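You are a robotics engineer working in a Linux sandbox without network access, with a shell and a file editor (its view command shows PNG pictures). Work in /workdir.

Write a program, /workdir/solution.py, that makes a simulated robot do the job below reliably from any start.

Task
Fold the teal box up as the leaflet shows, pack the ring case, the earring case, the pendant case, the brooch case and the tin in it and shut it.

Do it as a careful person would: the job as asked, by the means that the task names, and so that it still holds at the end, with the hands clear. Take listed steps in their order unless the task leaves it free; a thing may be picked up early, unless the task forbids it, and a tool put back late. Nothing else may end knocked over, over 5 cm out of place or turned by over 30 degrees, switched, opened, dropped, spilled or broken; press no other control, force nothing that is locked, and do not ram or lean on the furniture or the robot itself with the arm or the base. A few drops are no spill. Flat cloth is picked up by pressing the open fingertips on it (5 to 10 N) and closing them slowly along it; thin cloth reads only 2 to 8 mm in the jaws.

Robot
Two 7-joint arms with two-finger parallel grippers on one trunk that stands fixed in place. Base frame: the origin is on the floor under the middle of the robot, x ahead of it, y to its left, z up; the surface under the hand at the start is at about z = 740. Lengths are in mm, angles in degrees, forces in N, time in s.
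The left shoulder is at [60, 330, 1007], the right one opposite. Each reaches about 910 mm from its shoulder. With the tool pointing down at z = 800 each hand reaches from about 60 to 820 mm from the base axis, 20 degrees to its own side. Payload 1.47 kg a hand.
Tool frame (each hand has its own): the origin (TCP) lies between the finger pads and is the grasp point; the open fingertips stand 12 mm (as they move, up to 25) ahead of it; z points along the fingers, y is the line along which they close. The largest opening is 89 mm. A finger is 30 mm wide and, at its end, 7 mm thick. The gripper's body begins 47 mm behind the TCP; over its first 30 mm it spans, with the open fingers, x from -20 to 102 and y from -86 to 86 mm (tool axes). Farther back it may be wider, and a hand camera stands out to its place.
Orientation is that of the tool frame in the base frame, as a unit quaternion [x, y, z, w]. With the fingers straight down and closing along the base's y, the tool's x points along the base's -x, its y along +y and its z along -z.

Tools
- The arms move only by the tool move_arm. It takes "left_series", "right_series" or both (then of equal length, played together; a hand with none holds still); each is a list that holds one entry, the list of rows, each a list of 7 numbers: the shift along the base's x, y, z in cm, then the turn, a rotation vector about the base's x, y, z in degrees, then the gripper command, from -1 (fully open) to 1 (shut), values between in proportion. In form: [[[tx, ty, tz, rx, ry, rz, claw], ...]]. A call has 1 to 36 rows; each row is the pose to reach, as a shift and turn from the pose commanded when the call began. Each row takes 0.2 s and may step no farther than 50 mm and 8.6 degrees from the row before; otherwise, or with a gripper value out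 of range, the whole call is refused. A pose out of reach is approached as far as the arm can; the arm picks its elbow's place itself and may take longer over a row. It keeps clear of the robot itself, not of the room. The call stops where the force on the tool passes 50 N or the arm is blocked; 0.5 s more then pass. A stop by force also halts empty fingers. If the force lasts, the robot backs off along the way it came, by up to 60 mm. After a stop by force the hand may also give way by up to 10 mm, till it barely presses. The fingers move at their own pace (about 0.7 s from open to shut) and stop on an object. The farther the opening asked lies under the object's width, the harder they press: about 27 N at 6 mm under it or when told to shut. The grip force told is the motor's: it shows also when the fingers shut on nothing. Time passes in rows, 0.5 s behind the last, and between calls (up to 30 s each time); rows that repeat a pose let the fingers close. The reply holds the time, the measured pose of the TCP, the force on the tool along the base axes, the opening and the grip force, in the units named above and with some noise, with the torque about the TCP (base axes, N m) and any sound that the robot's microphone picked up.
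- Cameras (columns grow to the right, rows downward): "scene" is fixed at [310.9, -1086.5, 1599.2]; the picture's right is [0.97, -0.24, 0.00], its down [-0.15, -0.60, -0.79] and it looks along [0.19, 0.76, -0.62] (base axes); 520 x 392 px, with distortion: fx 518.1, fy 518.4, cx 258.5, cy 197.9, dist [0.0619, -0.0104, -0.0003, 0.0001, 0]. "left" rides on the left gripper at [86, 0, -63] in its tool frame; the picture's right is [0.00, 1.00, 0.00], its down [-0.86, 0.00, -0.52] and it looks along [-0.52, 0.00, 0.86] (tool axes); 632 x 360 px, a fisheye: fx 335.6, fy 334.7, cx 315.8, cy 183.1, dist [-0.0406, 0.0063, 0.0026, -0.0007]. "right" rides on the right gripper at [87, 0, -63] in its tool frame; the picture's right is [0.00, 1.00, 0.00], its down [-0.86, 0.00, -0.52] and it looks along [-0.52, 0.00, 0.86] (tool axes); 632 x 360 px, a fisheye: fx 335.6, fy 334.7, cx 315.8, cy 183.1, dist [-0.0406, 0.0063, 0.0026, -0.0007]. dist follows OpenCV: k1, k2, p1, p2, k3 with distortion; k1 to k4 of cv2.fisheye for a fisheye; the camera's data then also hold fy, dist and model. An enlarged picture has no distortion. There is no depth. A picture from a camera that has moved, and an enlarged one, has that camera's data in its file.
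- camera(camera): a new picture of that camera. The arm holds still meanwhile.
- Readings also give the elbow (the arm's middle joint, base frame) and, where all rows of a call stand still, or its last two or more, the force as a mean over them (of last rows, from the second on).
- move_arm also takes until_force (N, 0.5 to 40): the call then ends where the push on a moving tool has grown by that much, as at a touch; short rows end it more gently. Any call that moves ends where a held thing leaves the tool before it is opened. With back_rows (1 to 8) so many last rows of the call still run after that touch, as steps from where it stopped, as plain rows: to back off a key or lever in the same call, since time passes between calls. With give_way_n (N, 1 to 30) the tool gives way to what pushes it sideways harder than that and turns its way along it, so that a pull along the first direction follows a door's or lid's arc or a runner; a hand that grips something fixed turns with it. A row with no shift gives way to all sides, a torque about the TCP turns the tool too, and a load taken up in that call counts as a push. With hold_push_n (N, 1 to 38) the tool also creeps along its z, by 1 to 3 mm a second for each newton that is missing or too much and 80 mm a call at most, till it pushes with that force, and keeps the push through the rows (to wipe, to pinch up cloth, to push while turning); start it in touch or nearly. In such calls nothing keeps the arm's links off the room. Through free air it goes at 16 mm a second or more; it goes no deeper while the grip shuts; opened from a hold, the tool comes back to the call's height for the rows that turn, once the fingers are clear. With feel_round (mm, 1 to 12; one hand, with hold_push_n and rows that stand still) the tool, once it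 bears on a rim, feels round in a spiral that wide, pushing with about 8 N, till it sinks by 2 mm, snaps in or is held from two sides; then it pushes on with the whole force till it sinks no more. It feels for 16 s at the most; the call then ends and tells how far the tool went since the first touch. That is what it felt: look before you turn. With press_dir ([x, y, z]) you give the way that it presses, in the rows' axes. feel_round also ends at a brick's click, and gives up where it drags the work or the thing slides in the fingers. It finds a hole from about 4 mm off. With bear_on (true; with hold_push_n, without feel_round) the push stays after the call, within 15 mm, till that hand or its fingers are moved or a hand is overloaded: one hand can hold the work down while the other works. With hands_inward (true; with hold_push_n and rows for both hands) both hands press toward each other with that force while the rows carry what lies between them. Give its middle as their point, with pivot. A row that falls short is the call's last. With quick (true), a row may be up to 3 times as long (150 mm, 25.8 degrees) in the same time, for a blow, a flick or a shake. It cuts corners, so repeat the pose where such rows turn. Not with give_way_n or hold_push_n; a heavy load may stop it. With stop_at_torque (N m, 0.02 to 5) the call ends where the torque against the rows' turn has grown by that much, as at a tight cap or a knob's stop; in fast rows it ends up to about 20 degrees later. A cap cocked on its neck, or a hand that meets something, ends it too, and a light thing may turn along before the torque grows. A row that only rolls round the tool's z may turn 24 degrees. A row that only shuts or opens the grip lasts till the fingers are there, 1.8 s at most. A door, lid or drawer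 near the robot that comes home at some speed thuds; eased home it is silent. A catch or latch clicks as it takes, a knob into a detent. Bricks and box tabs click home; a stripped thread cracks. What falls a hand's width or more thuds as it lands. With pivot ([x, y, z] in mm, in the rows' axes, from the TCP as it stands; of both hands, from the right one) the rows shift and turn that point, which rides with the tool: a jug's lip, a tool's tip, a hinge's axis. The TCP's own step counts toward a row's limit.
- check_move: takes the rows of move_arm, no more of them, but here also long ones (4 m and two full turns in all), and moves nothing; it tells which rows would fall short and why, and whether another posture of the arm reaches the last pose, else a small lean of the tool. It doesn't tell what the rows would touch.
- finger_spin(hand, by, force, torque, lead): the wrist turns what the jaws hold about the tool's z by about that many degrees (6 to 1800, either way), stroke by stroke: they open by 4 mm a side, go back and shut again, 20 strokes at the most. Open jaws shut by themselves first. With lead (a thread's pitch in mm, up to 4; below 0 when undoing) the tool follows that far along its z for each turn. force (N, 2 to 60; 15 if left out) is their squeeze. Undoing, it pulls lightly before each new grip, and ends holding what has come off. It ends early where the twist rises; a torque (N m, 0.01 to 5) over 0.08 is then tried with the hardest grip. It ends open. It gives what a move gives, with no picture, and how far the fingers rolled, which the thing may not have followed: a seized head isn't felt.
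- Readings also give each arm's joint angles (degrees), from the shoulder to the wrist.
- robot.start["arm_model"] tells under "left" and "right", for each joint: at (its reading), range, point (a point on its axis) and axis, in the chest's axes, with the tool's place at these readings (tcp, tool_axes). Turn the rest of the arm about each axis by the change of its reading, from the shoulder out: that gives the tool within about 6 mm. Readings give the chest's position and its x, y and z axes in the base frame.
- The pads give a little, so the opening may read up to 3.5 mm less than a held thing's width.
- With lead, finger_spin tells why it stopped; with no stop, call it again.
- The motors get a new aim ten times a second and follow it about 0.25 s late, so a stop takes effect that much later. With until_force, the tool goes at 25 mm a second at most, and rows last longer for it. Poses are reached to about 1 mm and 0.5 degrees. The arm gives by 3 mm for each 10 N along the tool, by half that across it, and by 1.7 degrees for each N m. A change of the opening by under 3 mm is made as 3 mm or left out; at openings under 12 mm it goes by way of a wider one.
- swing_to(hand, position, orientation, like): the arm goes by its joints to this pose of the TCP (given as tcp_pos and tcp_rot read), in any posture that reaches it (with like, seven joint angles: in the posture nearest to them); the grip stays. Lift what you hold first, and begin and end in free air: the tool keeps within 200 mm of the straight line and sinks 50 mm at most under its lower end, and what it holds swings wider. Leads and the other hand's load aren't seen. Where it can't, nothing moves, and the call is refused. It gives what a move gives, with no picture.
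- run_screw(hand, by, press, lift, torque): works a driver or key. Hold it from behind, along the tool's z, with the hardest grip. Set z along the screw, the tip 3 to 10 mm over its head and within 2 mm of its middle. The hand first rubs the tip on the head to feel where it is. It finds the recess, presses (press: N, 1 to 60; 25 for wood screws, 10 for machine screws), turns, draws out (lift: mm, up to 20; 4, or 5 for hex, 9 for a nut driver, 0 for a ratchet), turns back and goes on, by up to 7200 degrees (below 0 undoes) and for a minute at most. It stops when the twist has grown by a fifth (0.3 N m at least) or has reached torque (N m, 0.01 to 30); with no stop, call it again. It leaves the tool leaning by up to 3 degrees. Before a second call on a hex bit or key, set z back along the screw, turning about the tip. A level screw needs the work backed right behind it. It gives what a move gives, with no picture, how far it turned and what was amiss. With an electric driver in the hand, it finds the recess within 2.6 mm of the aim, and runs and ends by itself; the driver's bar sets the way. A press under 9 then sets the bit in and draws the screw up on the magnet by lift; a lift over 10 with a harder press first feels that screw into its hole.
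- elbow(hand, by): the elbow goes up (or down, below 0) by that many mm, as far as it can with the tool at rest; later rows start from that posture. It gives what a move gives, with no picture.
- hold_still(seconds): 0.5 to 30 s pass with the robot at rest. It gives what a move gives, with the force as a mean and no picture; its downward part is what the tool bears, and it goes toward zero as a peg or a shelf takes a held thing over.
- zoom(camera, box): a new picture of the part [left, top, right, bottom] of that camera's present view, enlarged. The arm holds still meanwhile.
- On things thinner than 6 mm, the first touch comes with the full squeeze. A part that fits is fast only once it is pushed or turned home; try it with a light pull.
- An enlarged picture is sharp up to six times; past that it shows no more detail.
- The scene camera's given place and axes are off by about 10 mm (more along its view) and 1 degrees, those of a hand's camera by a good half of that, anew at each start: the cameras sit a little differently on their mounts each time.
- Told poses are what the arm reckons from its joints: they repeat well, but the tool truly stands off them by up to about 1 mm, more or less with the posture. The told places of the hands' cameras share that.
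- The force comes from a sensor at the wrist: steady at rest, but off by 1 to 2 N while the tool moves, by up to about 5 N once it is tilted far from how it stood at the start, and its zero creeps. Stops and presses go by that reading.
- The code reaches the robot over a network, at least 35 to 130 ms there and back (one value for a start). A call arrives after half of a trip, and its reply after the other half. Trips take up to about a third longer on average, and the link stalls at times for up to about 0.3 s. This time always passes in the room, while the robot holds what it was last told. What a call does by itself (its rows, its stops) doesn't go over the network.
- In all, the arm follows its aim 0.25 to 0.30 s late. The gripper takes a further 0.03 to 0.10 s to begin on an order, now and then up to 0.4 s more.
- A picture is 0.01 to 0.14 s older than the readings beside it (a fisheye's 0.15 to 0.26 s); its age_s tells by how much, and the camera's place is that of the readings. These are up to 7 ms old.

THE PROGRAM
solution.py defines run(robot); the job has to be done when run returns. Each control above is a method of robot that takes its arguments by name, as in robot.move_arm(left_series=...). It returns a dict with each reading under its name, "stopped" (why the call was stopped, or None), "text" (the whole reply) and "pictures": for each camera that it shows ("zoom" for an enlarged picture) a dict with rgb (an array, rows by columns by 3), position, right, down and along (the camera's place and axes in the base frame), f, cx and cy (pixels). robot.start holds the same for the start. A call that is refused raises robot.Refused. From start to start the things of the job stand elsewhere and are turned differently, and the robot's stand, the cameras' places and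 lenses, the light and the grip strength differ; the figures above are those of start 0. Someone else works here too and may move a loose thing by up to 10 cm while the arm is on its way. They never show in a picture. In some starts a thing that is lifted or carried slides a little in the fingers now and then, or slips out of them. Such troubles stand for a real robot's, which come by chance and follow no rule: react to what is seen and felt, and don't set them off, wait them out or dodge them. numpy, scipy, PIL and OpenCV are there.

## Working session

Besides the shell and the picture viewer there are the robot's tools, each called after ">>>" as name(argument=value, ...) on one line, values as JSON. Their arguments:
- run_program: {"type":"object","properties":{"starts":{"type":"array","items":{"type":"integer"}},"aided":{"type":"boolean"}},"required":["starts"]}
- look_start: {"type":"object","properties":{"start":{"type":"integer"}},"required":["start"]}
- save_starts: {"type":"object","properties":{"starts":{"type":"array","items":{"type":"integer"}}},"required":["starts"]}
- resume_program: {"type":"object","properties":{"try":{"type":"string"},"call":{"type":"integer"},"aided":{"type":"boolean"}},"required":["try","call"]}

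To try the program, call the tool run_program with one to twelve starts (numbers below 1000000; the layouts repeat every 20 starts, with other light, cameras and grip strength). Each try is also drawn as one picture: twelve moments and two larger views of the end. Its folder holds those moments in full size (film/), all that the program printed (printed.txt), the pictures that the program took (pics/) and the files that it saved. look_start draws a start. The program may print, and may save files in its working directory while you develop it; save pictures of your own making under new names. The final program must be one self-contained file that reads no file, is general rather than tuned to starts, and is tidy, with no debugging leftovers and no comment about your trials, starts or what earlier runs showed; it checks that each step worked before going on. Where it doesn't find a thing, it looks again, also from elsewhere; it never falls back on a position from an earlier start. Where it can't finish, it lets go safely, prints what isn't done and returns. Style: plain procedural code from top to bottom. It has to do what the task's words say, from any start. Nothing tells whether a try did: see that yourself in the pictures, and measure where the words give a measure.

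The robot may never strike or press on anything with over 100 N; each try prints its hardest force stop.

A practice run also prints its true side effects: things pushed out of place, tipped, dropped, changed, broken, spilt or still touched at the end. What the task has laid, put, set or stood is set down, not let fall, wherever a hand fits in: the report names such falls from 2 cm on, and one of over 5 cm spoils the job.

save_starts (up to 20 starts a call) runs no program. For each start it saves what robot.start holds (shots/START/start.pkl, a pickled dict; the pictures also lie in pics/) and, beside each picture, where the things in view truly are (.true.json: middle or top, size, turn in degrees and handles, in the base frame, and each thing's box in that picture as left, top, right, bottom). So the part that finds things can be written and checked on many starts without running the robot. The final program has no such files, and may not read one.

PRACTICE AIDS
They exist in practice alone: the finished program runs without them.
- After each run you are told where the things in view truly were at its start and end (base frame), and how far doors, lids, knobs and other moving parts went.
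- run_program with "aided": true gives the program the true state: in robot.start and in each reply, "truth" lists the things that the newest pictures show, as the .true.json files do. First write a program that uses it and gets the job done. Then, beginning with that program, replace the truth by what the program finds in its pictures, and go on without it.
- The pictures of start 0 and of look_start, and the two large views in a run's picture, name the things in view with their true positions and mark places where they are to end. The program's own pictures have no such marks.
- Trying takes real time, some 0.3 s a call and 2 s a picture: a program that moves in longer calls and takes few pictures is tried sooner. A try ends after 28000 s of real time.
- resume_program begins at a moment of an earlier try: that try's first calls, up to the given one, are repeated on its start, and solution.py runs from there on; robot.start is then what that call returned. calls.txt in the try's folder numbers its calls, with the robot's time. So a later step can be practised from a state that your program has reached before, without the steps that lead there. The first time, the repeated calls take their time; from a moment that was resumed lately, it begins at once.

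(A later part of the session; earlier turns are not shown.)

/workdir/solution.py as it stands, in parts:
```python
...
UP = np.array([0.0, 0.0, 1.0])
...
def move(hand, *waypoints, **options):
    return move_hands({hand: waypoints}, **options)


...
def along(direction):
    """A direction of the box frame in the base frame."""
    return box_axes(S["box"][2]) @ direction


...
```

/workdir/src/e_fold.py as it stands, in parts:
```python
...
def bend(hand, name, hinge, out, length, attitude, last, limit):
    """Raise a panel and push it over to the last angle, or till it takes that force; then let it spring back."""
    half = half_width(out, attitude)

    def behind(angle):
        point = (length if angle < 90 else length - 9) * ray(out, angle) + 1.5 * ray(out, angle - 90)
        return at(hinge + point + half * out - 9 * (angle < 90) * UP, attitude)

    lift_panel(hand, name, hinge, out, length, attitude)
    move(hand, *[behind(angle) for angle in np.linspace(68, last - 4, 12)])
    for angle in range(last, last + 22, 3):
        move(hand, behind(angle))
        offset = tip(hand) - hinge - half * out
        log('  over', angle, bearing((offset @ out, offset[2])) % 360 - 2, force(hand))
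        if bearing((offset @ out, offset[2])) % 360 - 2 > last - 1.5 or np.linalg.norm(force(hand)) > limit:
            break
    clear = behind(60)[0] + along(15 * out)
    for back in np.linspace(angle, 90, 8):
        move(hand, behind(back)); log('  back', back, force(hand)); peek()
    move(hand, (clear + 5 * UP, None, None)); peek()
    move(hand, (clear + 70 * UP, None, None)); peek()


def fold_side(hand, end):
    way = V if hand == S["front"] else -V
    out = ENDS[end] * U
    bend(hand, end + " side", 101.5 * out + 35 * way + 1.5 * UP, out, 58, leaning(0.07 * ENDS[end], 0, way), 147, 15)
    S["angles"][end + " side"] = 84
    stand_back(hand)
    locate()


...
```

```bash
cd /workdir && python3 - <<'P'
s=open('src/e_fold.py').read()
a=s.index("    clear = behind(60)[0]"); b=s.index("def fold_side(")
s=s[:a]+'''    clear = behind(100)[0] + along(24 * out + 8 * UP)
    move(hand, *[behind(back) for back in np.linspace(angle, 100, 8)], (clear, None, None), (clear + 60 * UP, None, None), step=8)


'''+s[b:]
open('src/e_fold.py','w').write(s)
P
grep -n "^def Rt\|^Rt\|^def dirn\|^dirn\|^HB\|^def seat\|^def at\|^at=\|^def down" -A3 runs/038_start0/solution.py | cut -c1-200 | head -60; for r in 036 037 038; do echo == $r; cut -c1-130 runs/${r}_start0/log.txt | tail -75; done
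```

```text
159:def at(t,R,g=0,n=1): return (B(*t)-reach(g)*R[:,2],R,claw_of(g),n)
160-def to(h,*w,**kw): return move(**{h:list(w)},**kw)
161-STILL=(None,None,None,2)
162-def nudge(h,d,settle=2): return go(h,S['cmd'][h][0]+D(*d),settle=settle)
163:def down(h,t,R,g=0,f=8):
164-    r=to(h,at(t,R,g),until_force=f,step=5)
165-    if r['stopped']: rep(h,'DOWN STOPPED')
166-    return not r['stopped']
--
188:def seat(h,hinge,out,L,R,N):
189-    """fingertip on the table, pushing on the free edge"""
190-    p=hinge+out*(L+12); p[2]=0
191-    to(h,at(p+[0,0,tip(h)[2]],R),at(p+[0,0,14],R),step=20); down(h,p+[0,0,2],R); zero(h)
--
279:def Rt(t): return tool((0,cs(t)[1],-cs(t)[0]),(0,-1,0))
280-def A2(tag=''):
281-    T={}
282-    for c in ('scene','right','left'): shot(c); T.update(truth())
--
330:def dirn(a): return np.array([0,-cs(a)[0],cs(a)[1]])
331:HB=np.array([0,-81.5,1.5])
332-def lip(h,u):
333-    out=np.array([0,-1.,0]); hinge=np.array([u,-292.7,1.5]); R=Rw(-4)
334-    to(h,at(hinge+out*62+Z*100,R),at(hinge+out*62+Z*60,R))
== 036
  box [509.0, 39.0, 741.0] -178.0 0
[down] t=794.0 l tcp=[249.1 247.6  29.2] F=[ 0.1 -0.3  0.2] gap=57.6 
[grip] t=796.1 l tcp=[249.  247.8  29. ] F=[-0.1 -0.2  0.2] gap=40.7 
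[weight] t=799.3 l tcp=[249.1 247.6 138.9] F=[ 0.3 -0.  -0.4] gap=40.7 
[in] t=807.2 l tcp=[ 0.1 29.7 37.1] F=[-0.1 -0.2  0.1] gap=40.7 
[set] t=808.9 l tcp=[ 0.2 28.6 32. ] F=[-1.1 -0.1  2.7] gap=40.7 stopped in row 3 (left hand): the force on the tool changed by as
earring case [ 0.2 32.  16. ] 2.0 0
  box [509.0, 43.0, 741.0] -178.0 0
[down] t=822.7 l tcp=[  0.9 368.5  20.9] F=[ 0.1 -0.4 -0. ] gap=86.0 
[grip] t=824.8 l tcp=[  0.9 368.3  21.6] F=[-0.1 -0.4  0.6] gap=68.4 
[weight] t=828.0 l tcp=[  1.6 368.4 130.6] F=[ 0.1 -0.1 -0.5] gap=68.4 
[in] t=837.5 l tcp=[-42.2 -36.   28.8] F=[0.1 0.2 0.1] gap=68.4 
[set] t=838.7 l tcp=[-42.4 -36.   27.7] F=[0.2 0.3 0.1] gap=68.4 stopped in row 3 (left hand): the force on the tool changed by as
pendant case [-43.2 -34.5  16. ] -178.0 0
  box [506.0, 43.0, 741.0] -178.0 0
[down] t=854.2 r tcp=[  48.4 -494.2   28.7] F=[-0.1 -0.  -0.2] gap=65.9 
[grip] t=856.2 r tcp=[  49.6 -494.4   29.5] F=[0.  0.  0.3] gap=49.0 
[weight] t=859.4 r tcp=[  49.3 -494.   139.1] F=[-0.  -0.1 -0.4] gap=49.0 
[in] t=868.3 r tcp=[ 47.9 -35.9  37. ] F=[ 0.  -0.   0.2] gap=49.0 
[set] t=869.8 r tcp=[ 48.4 -35.8  32.6] F=[-0.1 -0.1  0.7] gap=49.0 stopped in row 3 (right hand): the force on the tool changed b
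brooch case [ 48.8 -34.7  17. ] -178.0 0
  box [506.0, 43.0, 741.0] -178.0 0
[down] t=881.7 r tcp=[ 144.1 -391.    25.8] F=[ 0.  -0.3  0. ] gap=62.6 
[grip] t=883.5 r tcp=[ 144.1 -391.    26.1] F=[-0.  0.  0.] gap=46.8 
[weight] t=886.8 r tcp=[ 144. -391.  136.] F=[-0.1  0.1 -0.5] gap=46.8 
[in] t=895.9 r tcp=[58.3 28.2 33.9] F=[-0.   0.1  0.2] gap=46.8 
[set] t=897.1 r tcp=[58.5 28.4 33.5] F=[-0.2  0.2  0.8] gap=46.8 stopped in row 3 (right hand): the force on the tool changed by a
tin [58.1 30.  15. ] -176.0 0
  box [507.0, 45.0, 741.0] -177.0 0
  ANG a {'wall top': 92.6, 'left side': 89.7, 'left front ear': 89.6, 'inner wall': 86.7, 'front wall': 89.5, 'left back ear': 99.
     b=nan l=nan f=nan wl=nan wr=nan ears=99,99 wt=93 [0. 0. 1.] -177.0 0
== 037
  box [509.0, 43.0, 741.0] -178.0 0
[brace] t=911.9 l tcp=[ -0.5 105.4  61. ] F=[ 0.1 -0.3  0.2] gap=0.0 
     b=nan l=-1 f=64 wl=nan wr=nan ears=99,99 wt=93 [0. 0. 1.] -178.0 0
[seat] t=923.6 r tcp=[   0.1 -311.2   25. ] F=[-0.8 -2.5  3.2] gap=0.0 
    seat b=nan l=-1 f=88 wl=94 wr=94 ears=nan,99 wt=93 [0. 1. 1.] -178.0 0
[] t=923.6 l tcp=[ -0.5 105.6  61.1] F=[-0.2  0.7  0.1] gap=0.0 
  b=8 N=0.0 Q=0.0
     b=nan l=-1 f=82 wl=94 wr=94 ears=nan,99 wt=93 [0. 1. 1.] -178.0 0
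  b=18 N=-0.2 Q=-0.0
     b=nan l=-0 f=73 wl=94 wr=94 ears=nan,nan wt=93 [0. 1. 1.] -178.0 0
  b=30 N=0.9 Q=-0.0
     b=nan l=1 f=66 wl=94 wr=94 ears=nan,nan wt=93 [0. 2. 1.] -178.0 0
  b=45 N=0.3 Q=-0.1
     b=nan l=5 f=66 wl=94 wr=94 ears=nan,99 wt=92 [0. 2. 1.] -177.0 0
[] t=932.6 r tcp=[   0.5 -200.9  189.8] F=[-0.   0.5  0. ] gap=0.0 
     b=nan l=5 f=65 wl=94 wr=94 ears=nan,99 wt=92 [0. 2. 1.] -177.0 0
[] t=934.5 r tcp=[  -0.  -146.8  197.5] F=[ 0.2  0.4 -0. ] gap=0.0 
     b=73 l=7 f=65 wl=94 wr=94 ears=nan,nan wt=92 [0. 1. 1.] -177.0 0
[] t=936.1 r tcp=[  -0.1 -109.5  199.2] F=[0.1 0.3 0.2] gap=0.0 
     b=84 l=8 f=65 wl=94 wr=94 ears=nan,nan wt=92 [0. 1. 1.] -177.0 0
[] t=937.8 r tcp=[  0.2 -77.5 192.1] F=[-0.4 -0.2  0.5] gap=0.0 
     b=91 l=13 f=65 wl=94 wr=94 ears=nan,nan wt=92 [0. 1. 1.] -177.0 0
[] t=939.5 r tcp=[  0.2 -52.7 169.1] F=[-0.  -0.4  1. ] gap=0.0 
     b=91 l=28 f=65 wl=94 wr=94 ears=nan,nan wt=92 [0. 1. 1.] -177.0 0
[] t=941.2 r tcp=[  0.6 -45.2 139. ] F=[-0.4 -0.2  1.4] gap=0.0 
     b=91 l=43 f=65 wl=94 wr=94 ears=99,99 wt=92 [0. 1. 1.] -177.0 0
[] t=943.0 r tcp=[  0.2 -48.  117.6] F=[-1.1 -0.7  3.6] gap=0.0 
     b=91 l=54 f=64 wl=94 wr=94 ears=99,99 wt=92 [0. 1. 1.] -177.0 0
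[] t=944.6 r tcp=[  1.3 -47.  116.7] F=[-3.5 -3.3 14.1] gap=0.0 
     b=88 l=60 f=56 wl=94 wr=94 ears=99,99 wt=92 [0. 1. 1.] -177.0 0
  ANG a {'wall top': 92.5, 'lid': 59.7, 'front wall': 89.5, 'inner wall': 86.8, 'lid flap': 55.4, 'right front ear': 89.6, 'back w
    F off b=91 l=62 f=51 wl=nan wr=94 ears=99,99 wt=92 [0. 2. 1.] -177.0 0
[] t=949.8 l tcp=[ -0.2 117.3 100.5] F=[ 0.3 -0.2  0.2] gap=0.0 
     b=91 l=62 f=51 wl=nan wr=94 ears=99,99 wt=92 [0. 2. 1.] -177.0 0
[] t=951.4 l tcp=[  0.3 104.  104. ] F=[ 0.1  3.1 -1.6] gap=0.0 
     b=91 l=58 f=66 wl=nan wr=94 ears=nan,99 wt=92 [1. 3. 1.] -177.0 0
[] t=953.1 l tcp=[  0.5  92.9 103.6] F=[ 1.7  4.1 -3.1] gap=0.0 
     b=91 l=54 f=82 wl=nan wr=94 ears=nan,nan wt=92 [1. 4. 1.] -177.0 0
[] t=954.6 l tcp=[  0.3  85.1 102.5] F=[ 1.8  4.  -3.5] gap=0.0 
     b=91 l=52 f=93 wl=nan wr=94 ears=nan,nan wt=92 [2. 5. 1.] -177.0 0
  ANG b {'lid': 52.2, 'lid flap': 93.1, 'wall top': 92.5, 'front wall': 89.5, 'inner wall': 86.8, 'back wall': 90.7, 'left front e
[] t=956.2 r tcp=[  2.  -47.7 114.6] F=[-4.4 -7.9 16.1] gap=0.0 
[] t=956.2 l tcp=[ 0.3 86.6 96.3] F=[ 2.3  4.2 -4.5] gap=0.0 
     b=91 l=54 f=94 wl=94 wr=94 ears=nan,nan wt=92 [2. 5. 1.] -177.0 0
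[] t=957.7 r tcp=[  1.8 -46.6 113.1] F=[-4.8 -7.9 17.8] gap=0.0 
[] t=957.7 l tcp=[ 0.3 87.4 91. ] F=[ 3.2  4.1 -5.2] gap=0.0 
     b=91 l=56 f=95 wl=nan wr=94 ears=nan,99 wt=92 [2. 5. 1.] -177.0 0
[] t=959.1 r tcp=[  2.8 -44.5 112.1] F=[-5.5 -8.  19.6] gap=0.0 
[] t=959.1 l tcp=[ 0.4 89.1 87.2] F=[ 3.   4.2 -5.6] gap=0.0 
     b=91 l=58 f=95 wl=nan wr=94 ears=nan,99 wt=92 [2. 7. 1.] -176.0 0
    F away b=90 l=66 f=-9 wl=nan wr=94 ears=99,99 wt=92 [3. 7. 1.] -176.0 0
  ANG c {'lid flap': -9.3, 'lid': 66.2, 'wall top': 92.5, 'back wall': 90.2, 'front wall': 89.5, 'inner wall': 86.8, 'right back e
[] t=962.4 r tcp=[  2.8 -40.5 101.8] F=[2.  1.  8.2] gap=0.0 
     b=90 l=70 f=-26 wl=94 wr=94 ears=99,99 wt=92 [3. 7. 1.] -176.0 0
[] t=963.9 r tcp=[  2.7 -39.3  98.4] F=[-0.1 -0.  11.3] gap=0.0 
     b=91 l=74 f=-44 wl=94 wr=94 ears=nan,99 wt=92 [3. 7. 1.] -176.0 0
[] t=965.4 r tcp=[  2.7 -39.9  94.3] F=[ 0.2 -0.2 10.8] gap=0.0 
     b=89 l=80 f=-58 wl=94 wr=94 ears=nan,99 wt=92 [3. 7. 1.] -176.0 0
     b=88 l=91 f=-70 wl=94 wr=94 ears=90,90 wt=92 [  2. -21.   1.] -177.0 0
    B off b=87 l=83 f=-60 wl=94 wr=94 ears=nan,89 wt=92 [  2. -22.   1.] -177.0 0
[0] t=974.3 l tcp=[ 0.  72.4 84.9] F=[-0.3 -2.6  0.9] gap=0.0 
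     b=87 l=84 f=-64 wl=94 wr=94 ears=nan,nan wt=92 [  2. -23.   1.] -177.0 0
[1] t=975.8 l tcp=[-0.4 71.4 82. ] F=[ 0.5 -2.7  0.8] gap=0.0 
     b=87 l=86 f=-67 wl=94 wr=94 ears=nan,nan wt=92 [  2. -23.   1.] -177.0 0
[2] t=977.2 l tcp=[ 0.7 70.5 81.3] F=[-1.1 -1.6  3.5] gap=0.0 
     b=87 l=86 f=-67 wl=94 wr=94 ears=nan,nan wt=92 [  3. -24.   1.] -177.0 0
[3] t=978.7 l tcp=[ 0.7 70.  80.4] F=[-0.9 -0.7  6.1] gap=0.0 
     b=87 l=86 f=-67 wl=94 wr=94 ears=nan,nan wt=92 [  2. -25.   1.] -177.0 0
[4] t=980.2 l tcp=[ 0.8 69.9 80.1] F=[-3.1  0.6 10.9] gap=0.0 
     b=87 l=86 f=-67 wl=94 wr=94 ears=nan,nan wt=92 [  2. -25.   1.] -177.0 0
[5] t=981.7 l tcp=[ 0.6 71.1 78.7] F=[-0.4  0.7 11.6] gap=0.0 
     b=87 l=86 f=-65 wl=94 wr=94 ears=nan,90 wt=92 [  2. -26.   1.] -177.0 0
    up b=56 l=54 f=-52 wl=94 wr=94 ears=nan,90 wt=92 [  1. -34.   1.] -177.0 0
    20 s b=56 l=54 f=-52 wl=94 wr=94 ears=nan,90 wt=92 [  1. -34.   1.] -177.0 0
  ANG d {'lid flap': -52.3, 'lid': 53.9, 'wall top': 92.3, 'right lid wing': 94.5, 'left lid wing': 94.3, 'front wall': 89.5, 'inn
== 038
  box [509.0, 43.0, 741.0] -178.0 0
[brace] t=912.9 l tcp=[  0.1 107.1  47.8] F=[ 0.2 -0.2 -0.1] gap=0.0 
     b=nan l=-1 f=64 wl=nan wr=nan ears=99,99 wt=93 [0. 0. 1.] -178.0 0
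[seat] t=931.8 r tcp=[  -0.  -304.5   25.1] F=[-0.1 -2.9  0.6] gap=0.0 
    seat b=1 l=-1 f=96 wl=94 wr=94 ears=99,99 wt=93 [0. 3. 1.] -178.0 0
[] t=931.8 l tcp=[  0.3 107.7  47.7] F=[ 0.2  2.1 -0.3] gap=0.0 
  b=8 N=2.3 Q=-0.0
     b=9 l=-1 f=88 wl=94 wr=94 ears=99,99 wt=93 [0. 3. 1.] -178.0 0
  b=18 N=2.4 Q=-0.1
     b=nan l=-0 f=77 wl=94 wr=94 ears=99,nan wt=93 [0. 3. 1.] -178.0 0
  b=30 N=4.0 Q=0.1
     b=nan l=2 f=68 wl=94 wr=94 ears=99,nan wt=92 [0. 4. 1.] -177.0 0
  b=45 N=0.2 Q=-0.1
     b=45 l=5 f=65 wl=94 wr=94 ears=99,99 wt=92 [0. 1. 1.] -178.0 0
[] t=940.8 r tcp=[   0.1 -201.5  189.7] F=[-0.4  0.4 -0.2] gap=0.0 
     b=57 l=5 f=65 wl=94 wr=94 ears=99,99 wt=92 [0. 1. 1.] -178.0 0
[] t=942.7 r tcp=[  -0.  -147.2  198.1] F=[-0.4  0.3  0.2] gap=0.0 
     b=73 l=7 f=65 wl=94 wr=94 ears=99,99 wt=92 [0. 1. 1.] -178.0 0
[] t=944.4 r tcp=[   0.6 -109.2  199.5] F=[-0.5  0.4  0.1] gap=0.0 
     b=84 l=7 f=65 wl=94 wr=94 ears=99,99 wt=92 [0. 1. 1.] -178.0 0
[] t=946.1 r tcp=[  0.3 -77.2 192.7] F=[-0.3 -0.3  0.4] gap=0.0 
     b=91 l=13 f=65 wl=94 wr=94 ears=99,99 wt=92 [0. 1. 2.] -178.0 0
[] t=947.7 r tcp=[  0.  -53.  169.7] F=[-0.  -0.1  1.4] gap=0.0 
     b=91 l=28 f=65 wl=94 wr=94 ears=99,99 wt=92 [0. 2. 1.] -178.0 0
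[] t=949.5 r tcp=[  0.7 -45.4 139. ] F=[-0.5 -0.3  1.3] gap=0.0 
     b=91 l=42 f=65 wl=94 wr=94 ears=99,99 wt=92 [0. 2. 1.] -178.0 0
[] t=951.3 r tcp=[  0.7 -48.6 116.9] F=[-0.7  0.1  2.1] gap=0.0 
     b=91 l=54 f=65 wl=94 wr=94 ears=99,99 wt=92 [0. 2. 1.] -178.0 0
[] t=953.0 r tcp=[  0.1 -47.6 109.5] F=[-0.4  0.3  2.3] gap=0.0 
     b=91 l=62 f=65 wl=94 wr=94 ears=99,99 wt=92 [0. 2. 1.] -178.0 0
  ANG a {'front wall': 89.5, 'wall top': 92.4, 'inner wall': 86.9, 'lid': 61.7, 'lid flap': 64.6, 'right front ear': 89.6, 'back w
    F off b=91 l=62 f=65 wl=94 wr=94 ears=99,99 wt=92 [0. 2. 1.] -178.0 0
[] t=958.5 l tcp=[ -0.7 100.6 118.8] F=[0.8 0.7 0.4] gap=0.0 
     b=90 l=62 f=77 wl=94 wr=94 ears=nan,99 wt=92 [0. 2. 1.] -178.0 0
[] t=960.2 l tcp=[  0.   92.6 110.7] F=[0.1 1.  0.8] gap=0.0 
     b=88 l=66 f=91 wl=94 wr=94 ears=nan,99 wt=92 [0. 2. 1.] -178.0 0
[] t=961.9 l tcp=[  0.1  83.5 105.3] F=[1.  2.1 0.8] gap=0.0 
     b=86 l=69 f=103 wl=94 wr=94 ears=nan,95 wt=92 [-1.  1.  1.] -178.0 0
  ANG b {'lid flap': 103.4, 'lid': 69.0, 'wall top': 92.4, 'front wall': 89.5, 'inner wall': 86.9, 'back wall': 85.9, 'left front 
[] t=963.5 r tcp=[  0.5 -45.7 106.1] F=[-1.4 -0.8  2. ] gap=0.0 
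[] t=963.5 l tcp=[ 0.1 84.7 95.9] F=[1.  2.  0.2] gap=0.0 
     b=86 l=72 f=105 wl=94 wr=94 ears=nan,92 wt=92 [-1.  1.  1.] -178.0 0
[] t=965.0 r tcp=[  0.5 -44.9 104.4] F=[-0.2 -0.8  2.7] gap=0.0 
[] t=965.0 l tcp=[-0.1 85.7 91.5] F=[ 0.4  1.8 -0.2] gap=0.0 
     b=86 l=74 f=105 wl=94 wr=94 ears=nan,91 wt=92 [-1.  1.  1.] -178.0 0
[] t=966.5 r tcp=[  0.8 -43.9 102.4] F=[-1.9 -1.   4.4] gap=0.0 
[] t=966.5 l tcp=[-0.  87.5 88.1] F=[-0.3  1.9 -0.9] gap=0.0 
     b=86 l=76 f=102 wl=94 wr=94 ears=nan,91 wt=92 [0. 1. 1.] -178.0 0
    F away b=87 l=77 f=94 wl=94 wr=94 ears=nan,91 wt=92 [0. 1. 1.] -178.0 0
  ANG c {'lid': 77.0, 'lid flap': 94.2, 'wall top': 92.4, 'back wall': 86.6, 'front wall': 89.5, 'inner wall': 86.9, 'right back e
[] t=969.8 r tcp=[  0.5 -41.6  96.4] F=[-0.1  1.   2.6] gap=0.0 
     b=87 l=81 f=94 wl=94 wr=94 ears=nan,91 wt=92 [0. 1. 1.] -178.0 0
[] t=971.3 r tcp=[  0.7 -40.6  91.8] F=[-0.2  1.3  2.7] gap=0.0 
     b=87 l=86 f=92 wl=94 wr=94 ears=nan,90 wt=92 [0. 1. 1.] -178.0 0
[] t=972.8 r tcp=[  0.1 -41.3  87.4] F=[-0.1  1.7  2.1] gap=0.0 
     b=88 l=90 f=90 wl=94 wr=94 ears=nan,90 wt=92 [0. 1. 1.] -178.0 0
     b=88 l=91 f=88 wl=94 wr=94 ears=90,90 wt=92 [0. 1. 1.] -178.0 0
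    B off b=88 l=91 f=88 wl=94 wr=94 ears=90,90 wt=92 [0. 1. 1.] -178.0 0
[0] t=981.7 l tcp=[ 0.4 74.6 84.2] F=[0.1 0.1 0.5] gap=0.0 
     b=88 l=92 f=88 wl=94 wr=94 ears=90,90 wt=92 [0. 1. 1.] -178.0 0
[1] t=983.2 l tcp=[ 0.1 74.4 82.1] F=[-0.   0.1  0.5] gap=0.0 
     b=88 l=93 f=87 wl=94 wr=94 ears=90,90 wt=92 [0. 1. 1.] -178.0 0
[2] t=984.7 l tcp=[ 0.1 74.4 82. ] F=[-2.7  1.   6.1] gap=0.0 
     b=88 l=93 f=87 wl=94 wr=94 ears=90,90 wt=92 [0. 1. 1.] -178.0 0
[3] t=986.1 l tcp=[-0.  74.4 82. ] F=[-0.9  0.   8.6] gap=0.0 
     b=88 l=93 f=87 wl=94 wr=94 ears=90,90 wt=92 [0. 1. 1.] -178.0 0
[4] t=987.6 l tcp=[-0.  74.4 81.9] F=[-2.7  0.6 12.6] gap=0.0 
     b=88 l=93 f=87 wl=94 wr=94 ears=90,90 wt=92 [0. 1. 1.] -178.0 0
[5] t=989.1 l tcp=[-0.1 74.5 81.9] F=[-2.   0.  16.8] gap=0.0 
     b=88 l=93 f=87 wl=94 wr=94 ears=90,90 wt=92 [0. 1. 1.] -178.0 0
    up b=88 l=93 f=87 wl=94 wr=94 ears=90,90 wt=92 [0. 1. 1.] -178.0 0
    20 s b=88 l=93 f=87 wl=94 wr=94 ears=90,90 wt=92 [0. 1. 1.] -178.0 0
  ANG d {'wall top': 92.4, 'lid': 93.1, 'lid flap': 86.7, 'inner wall': 86.9, 'front wall': 89.5, 'left front ear': 89.6, 'right f
```

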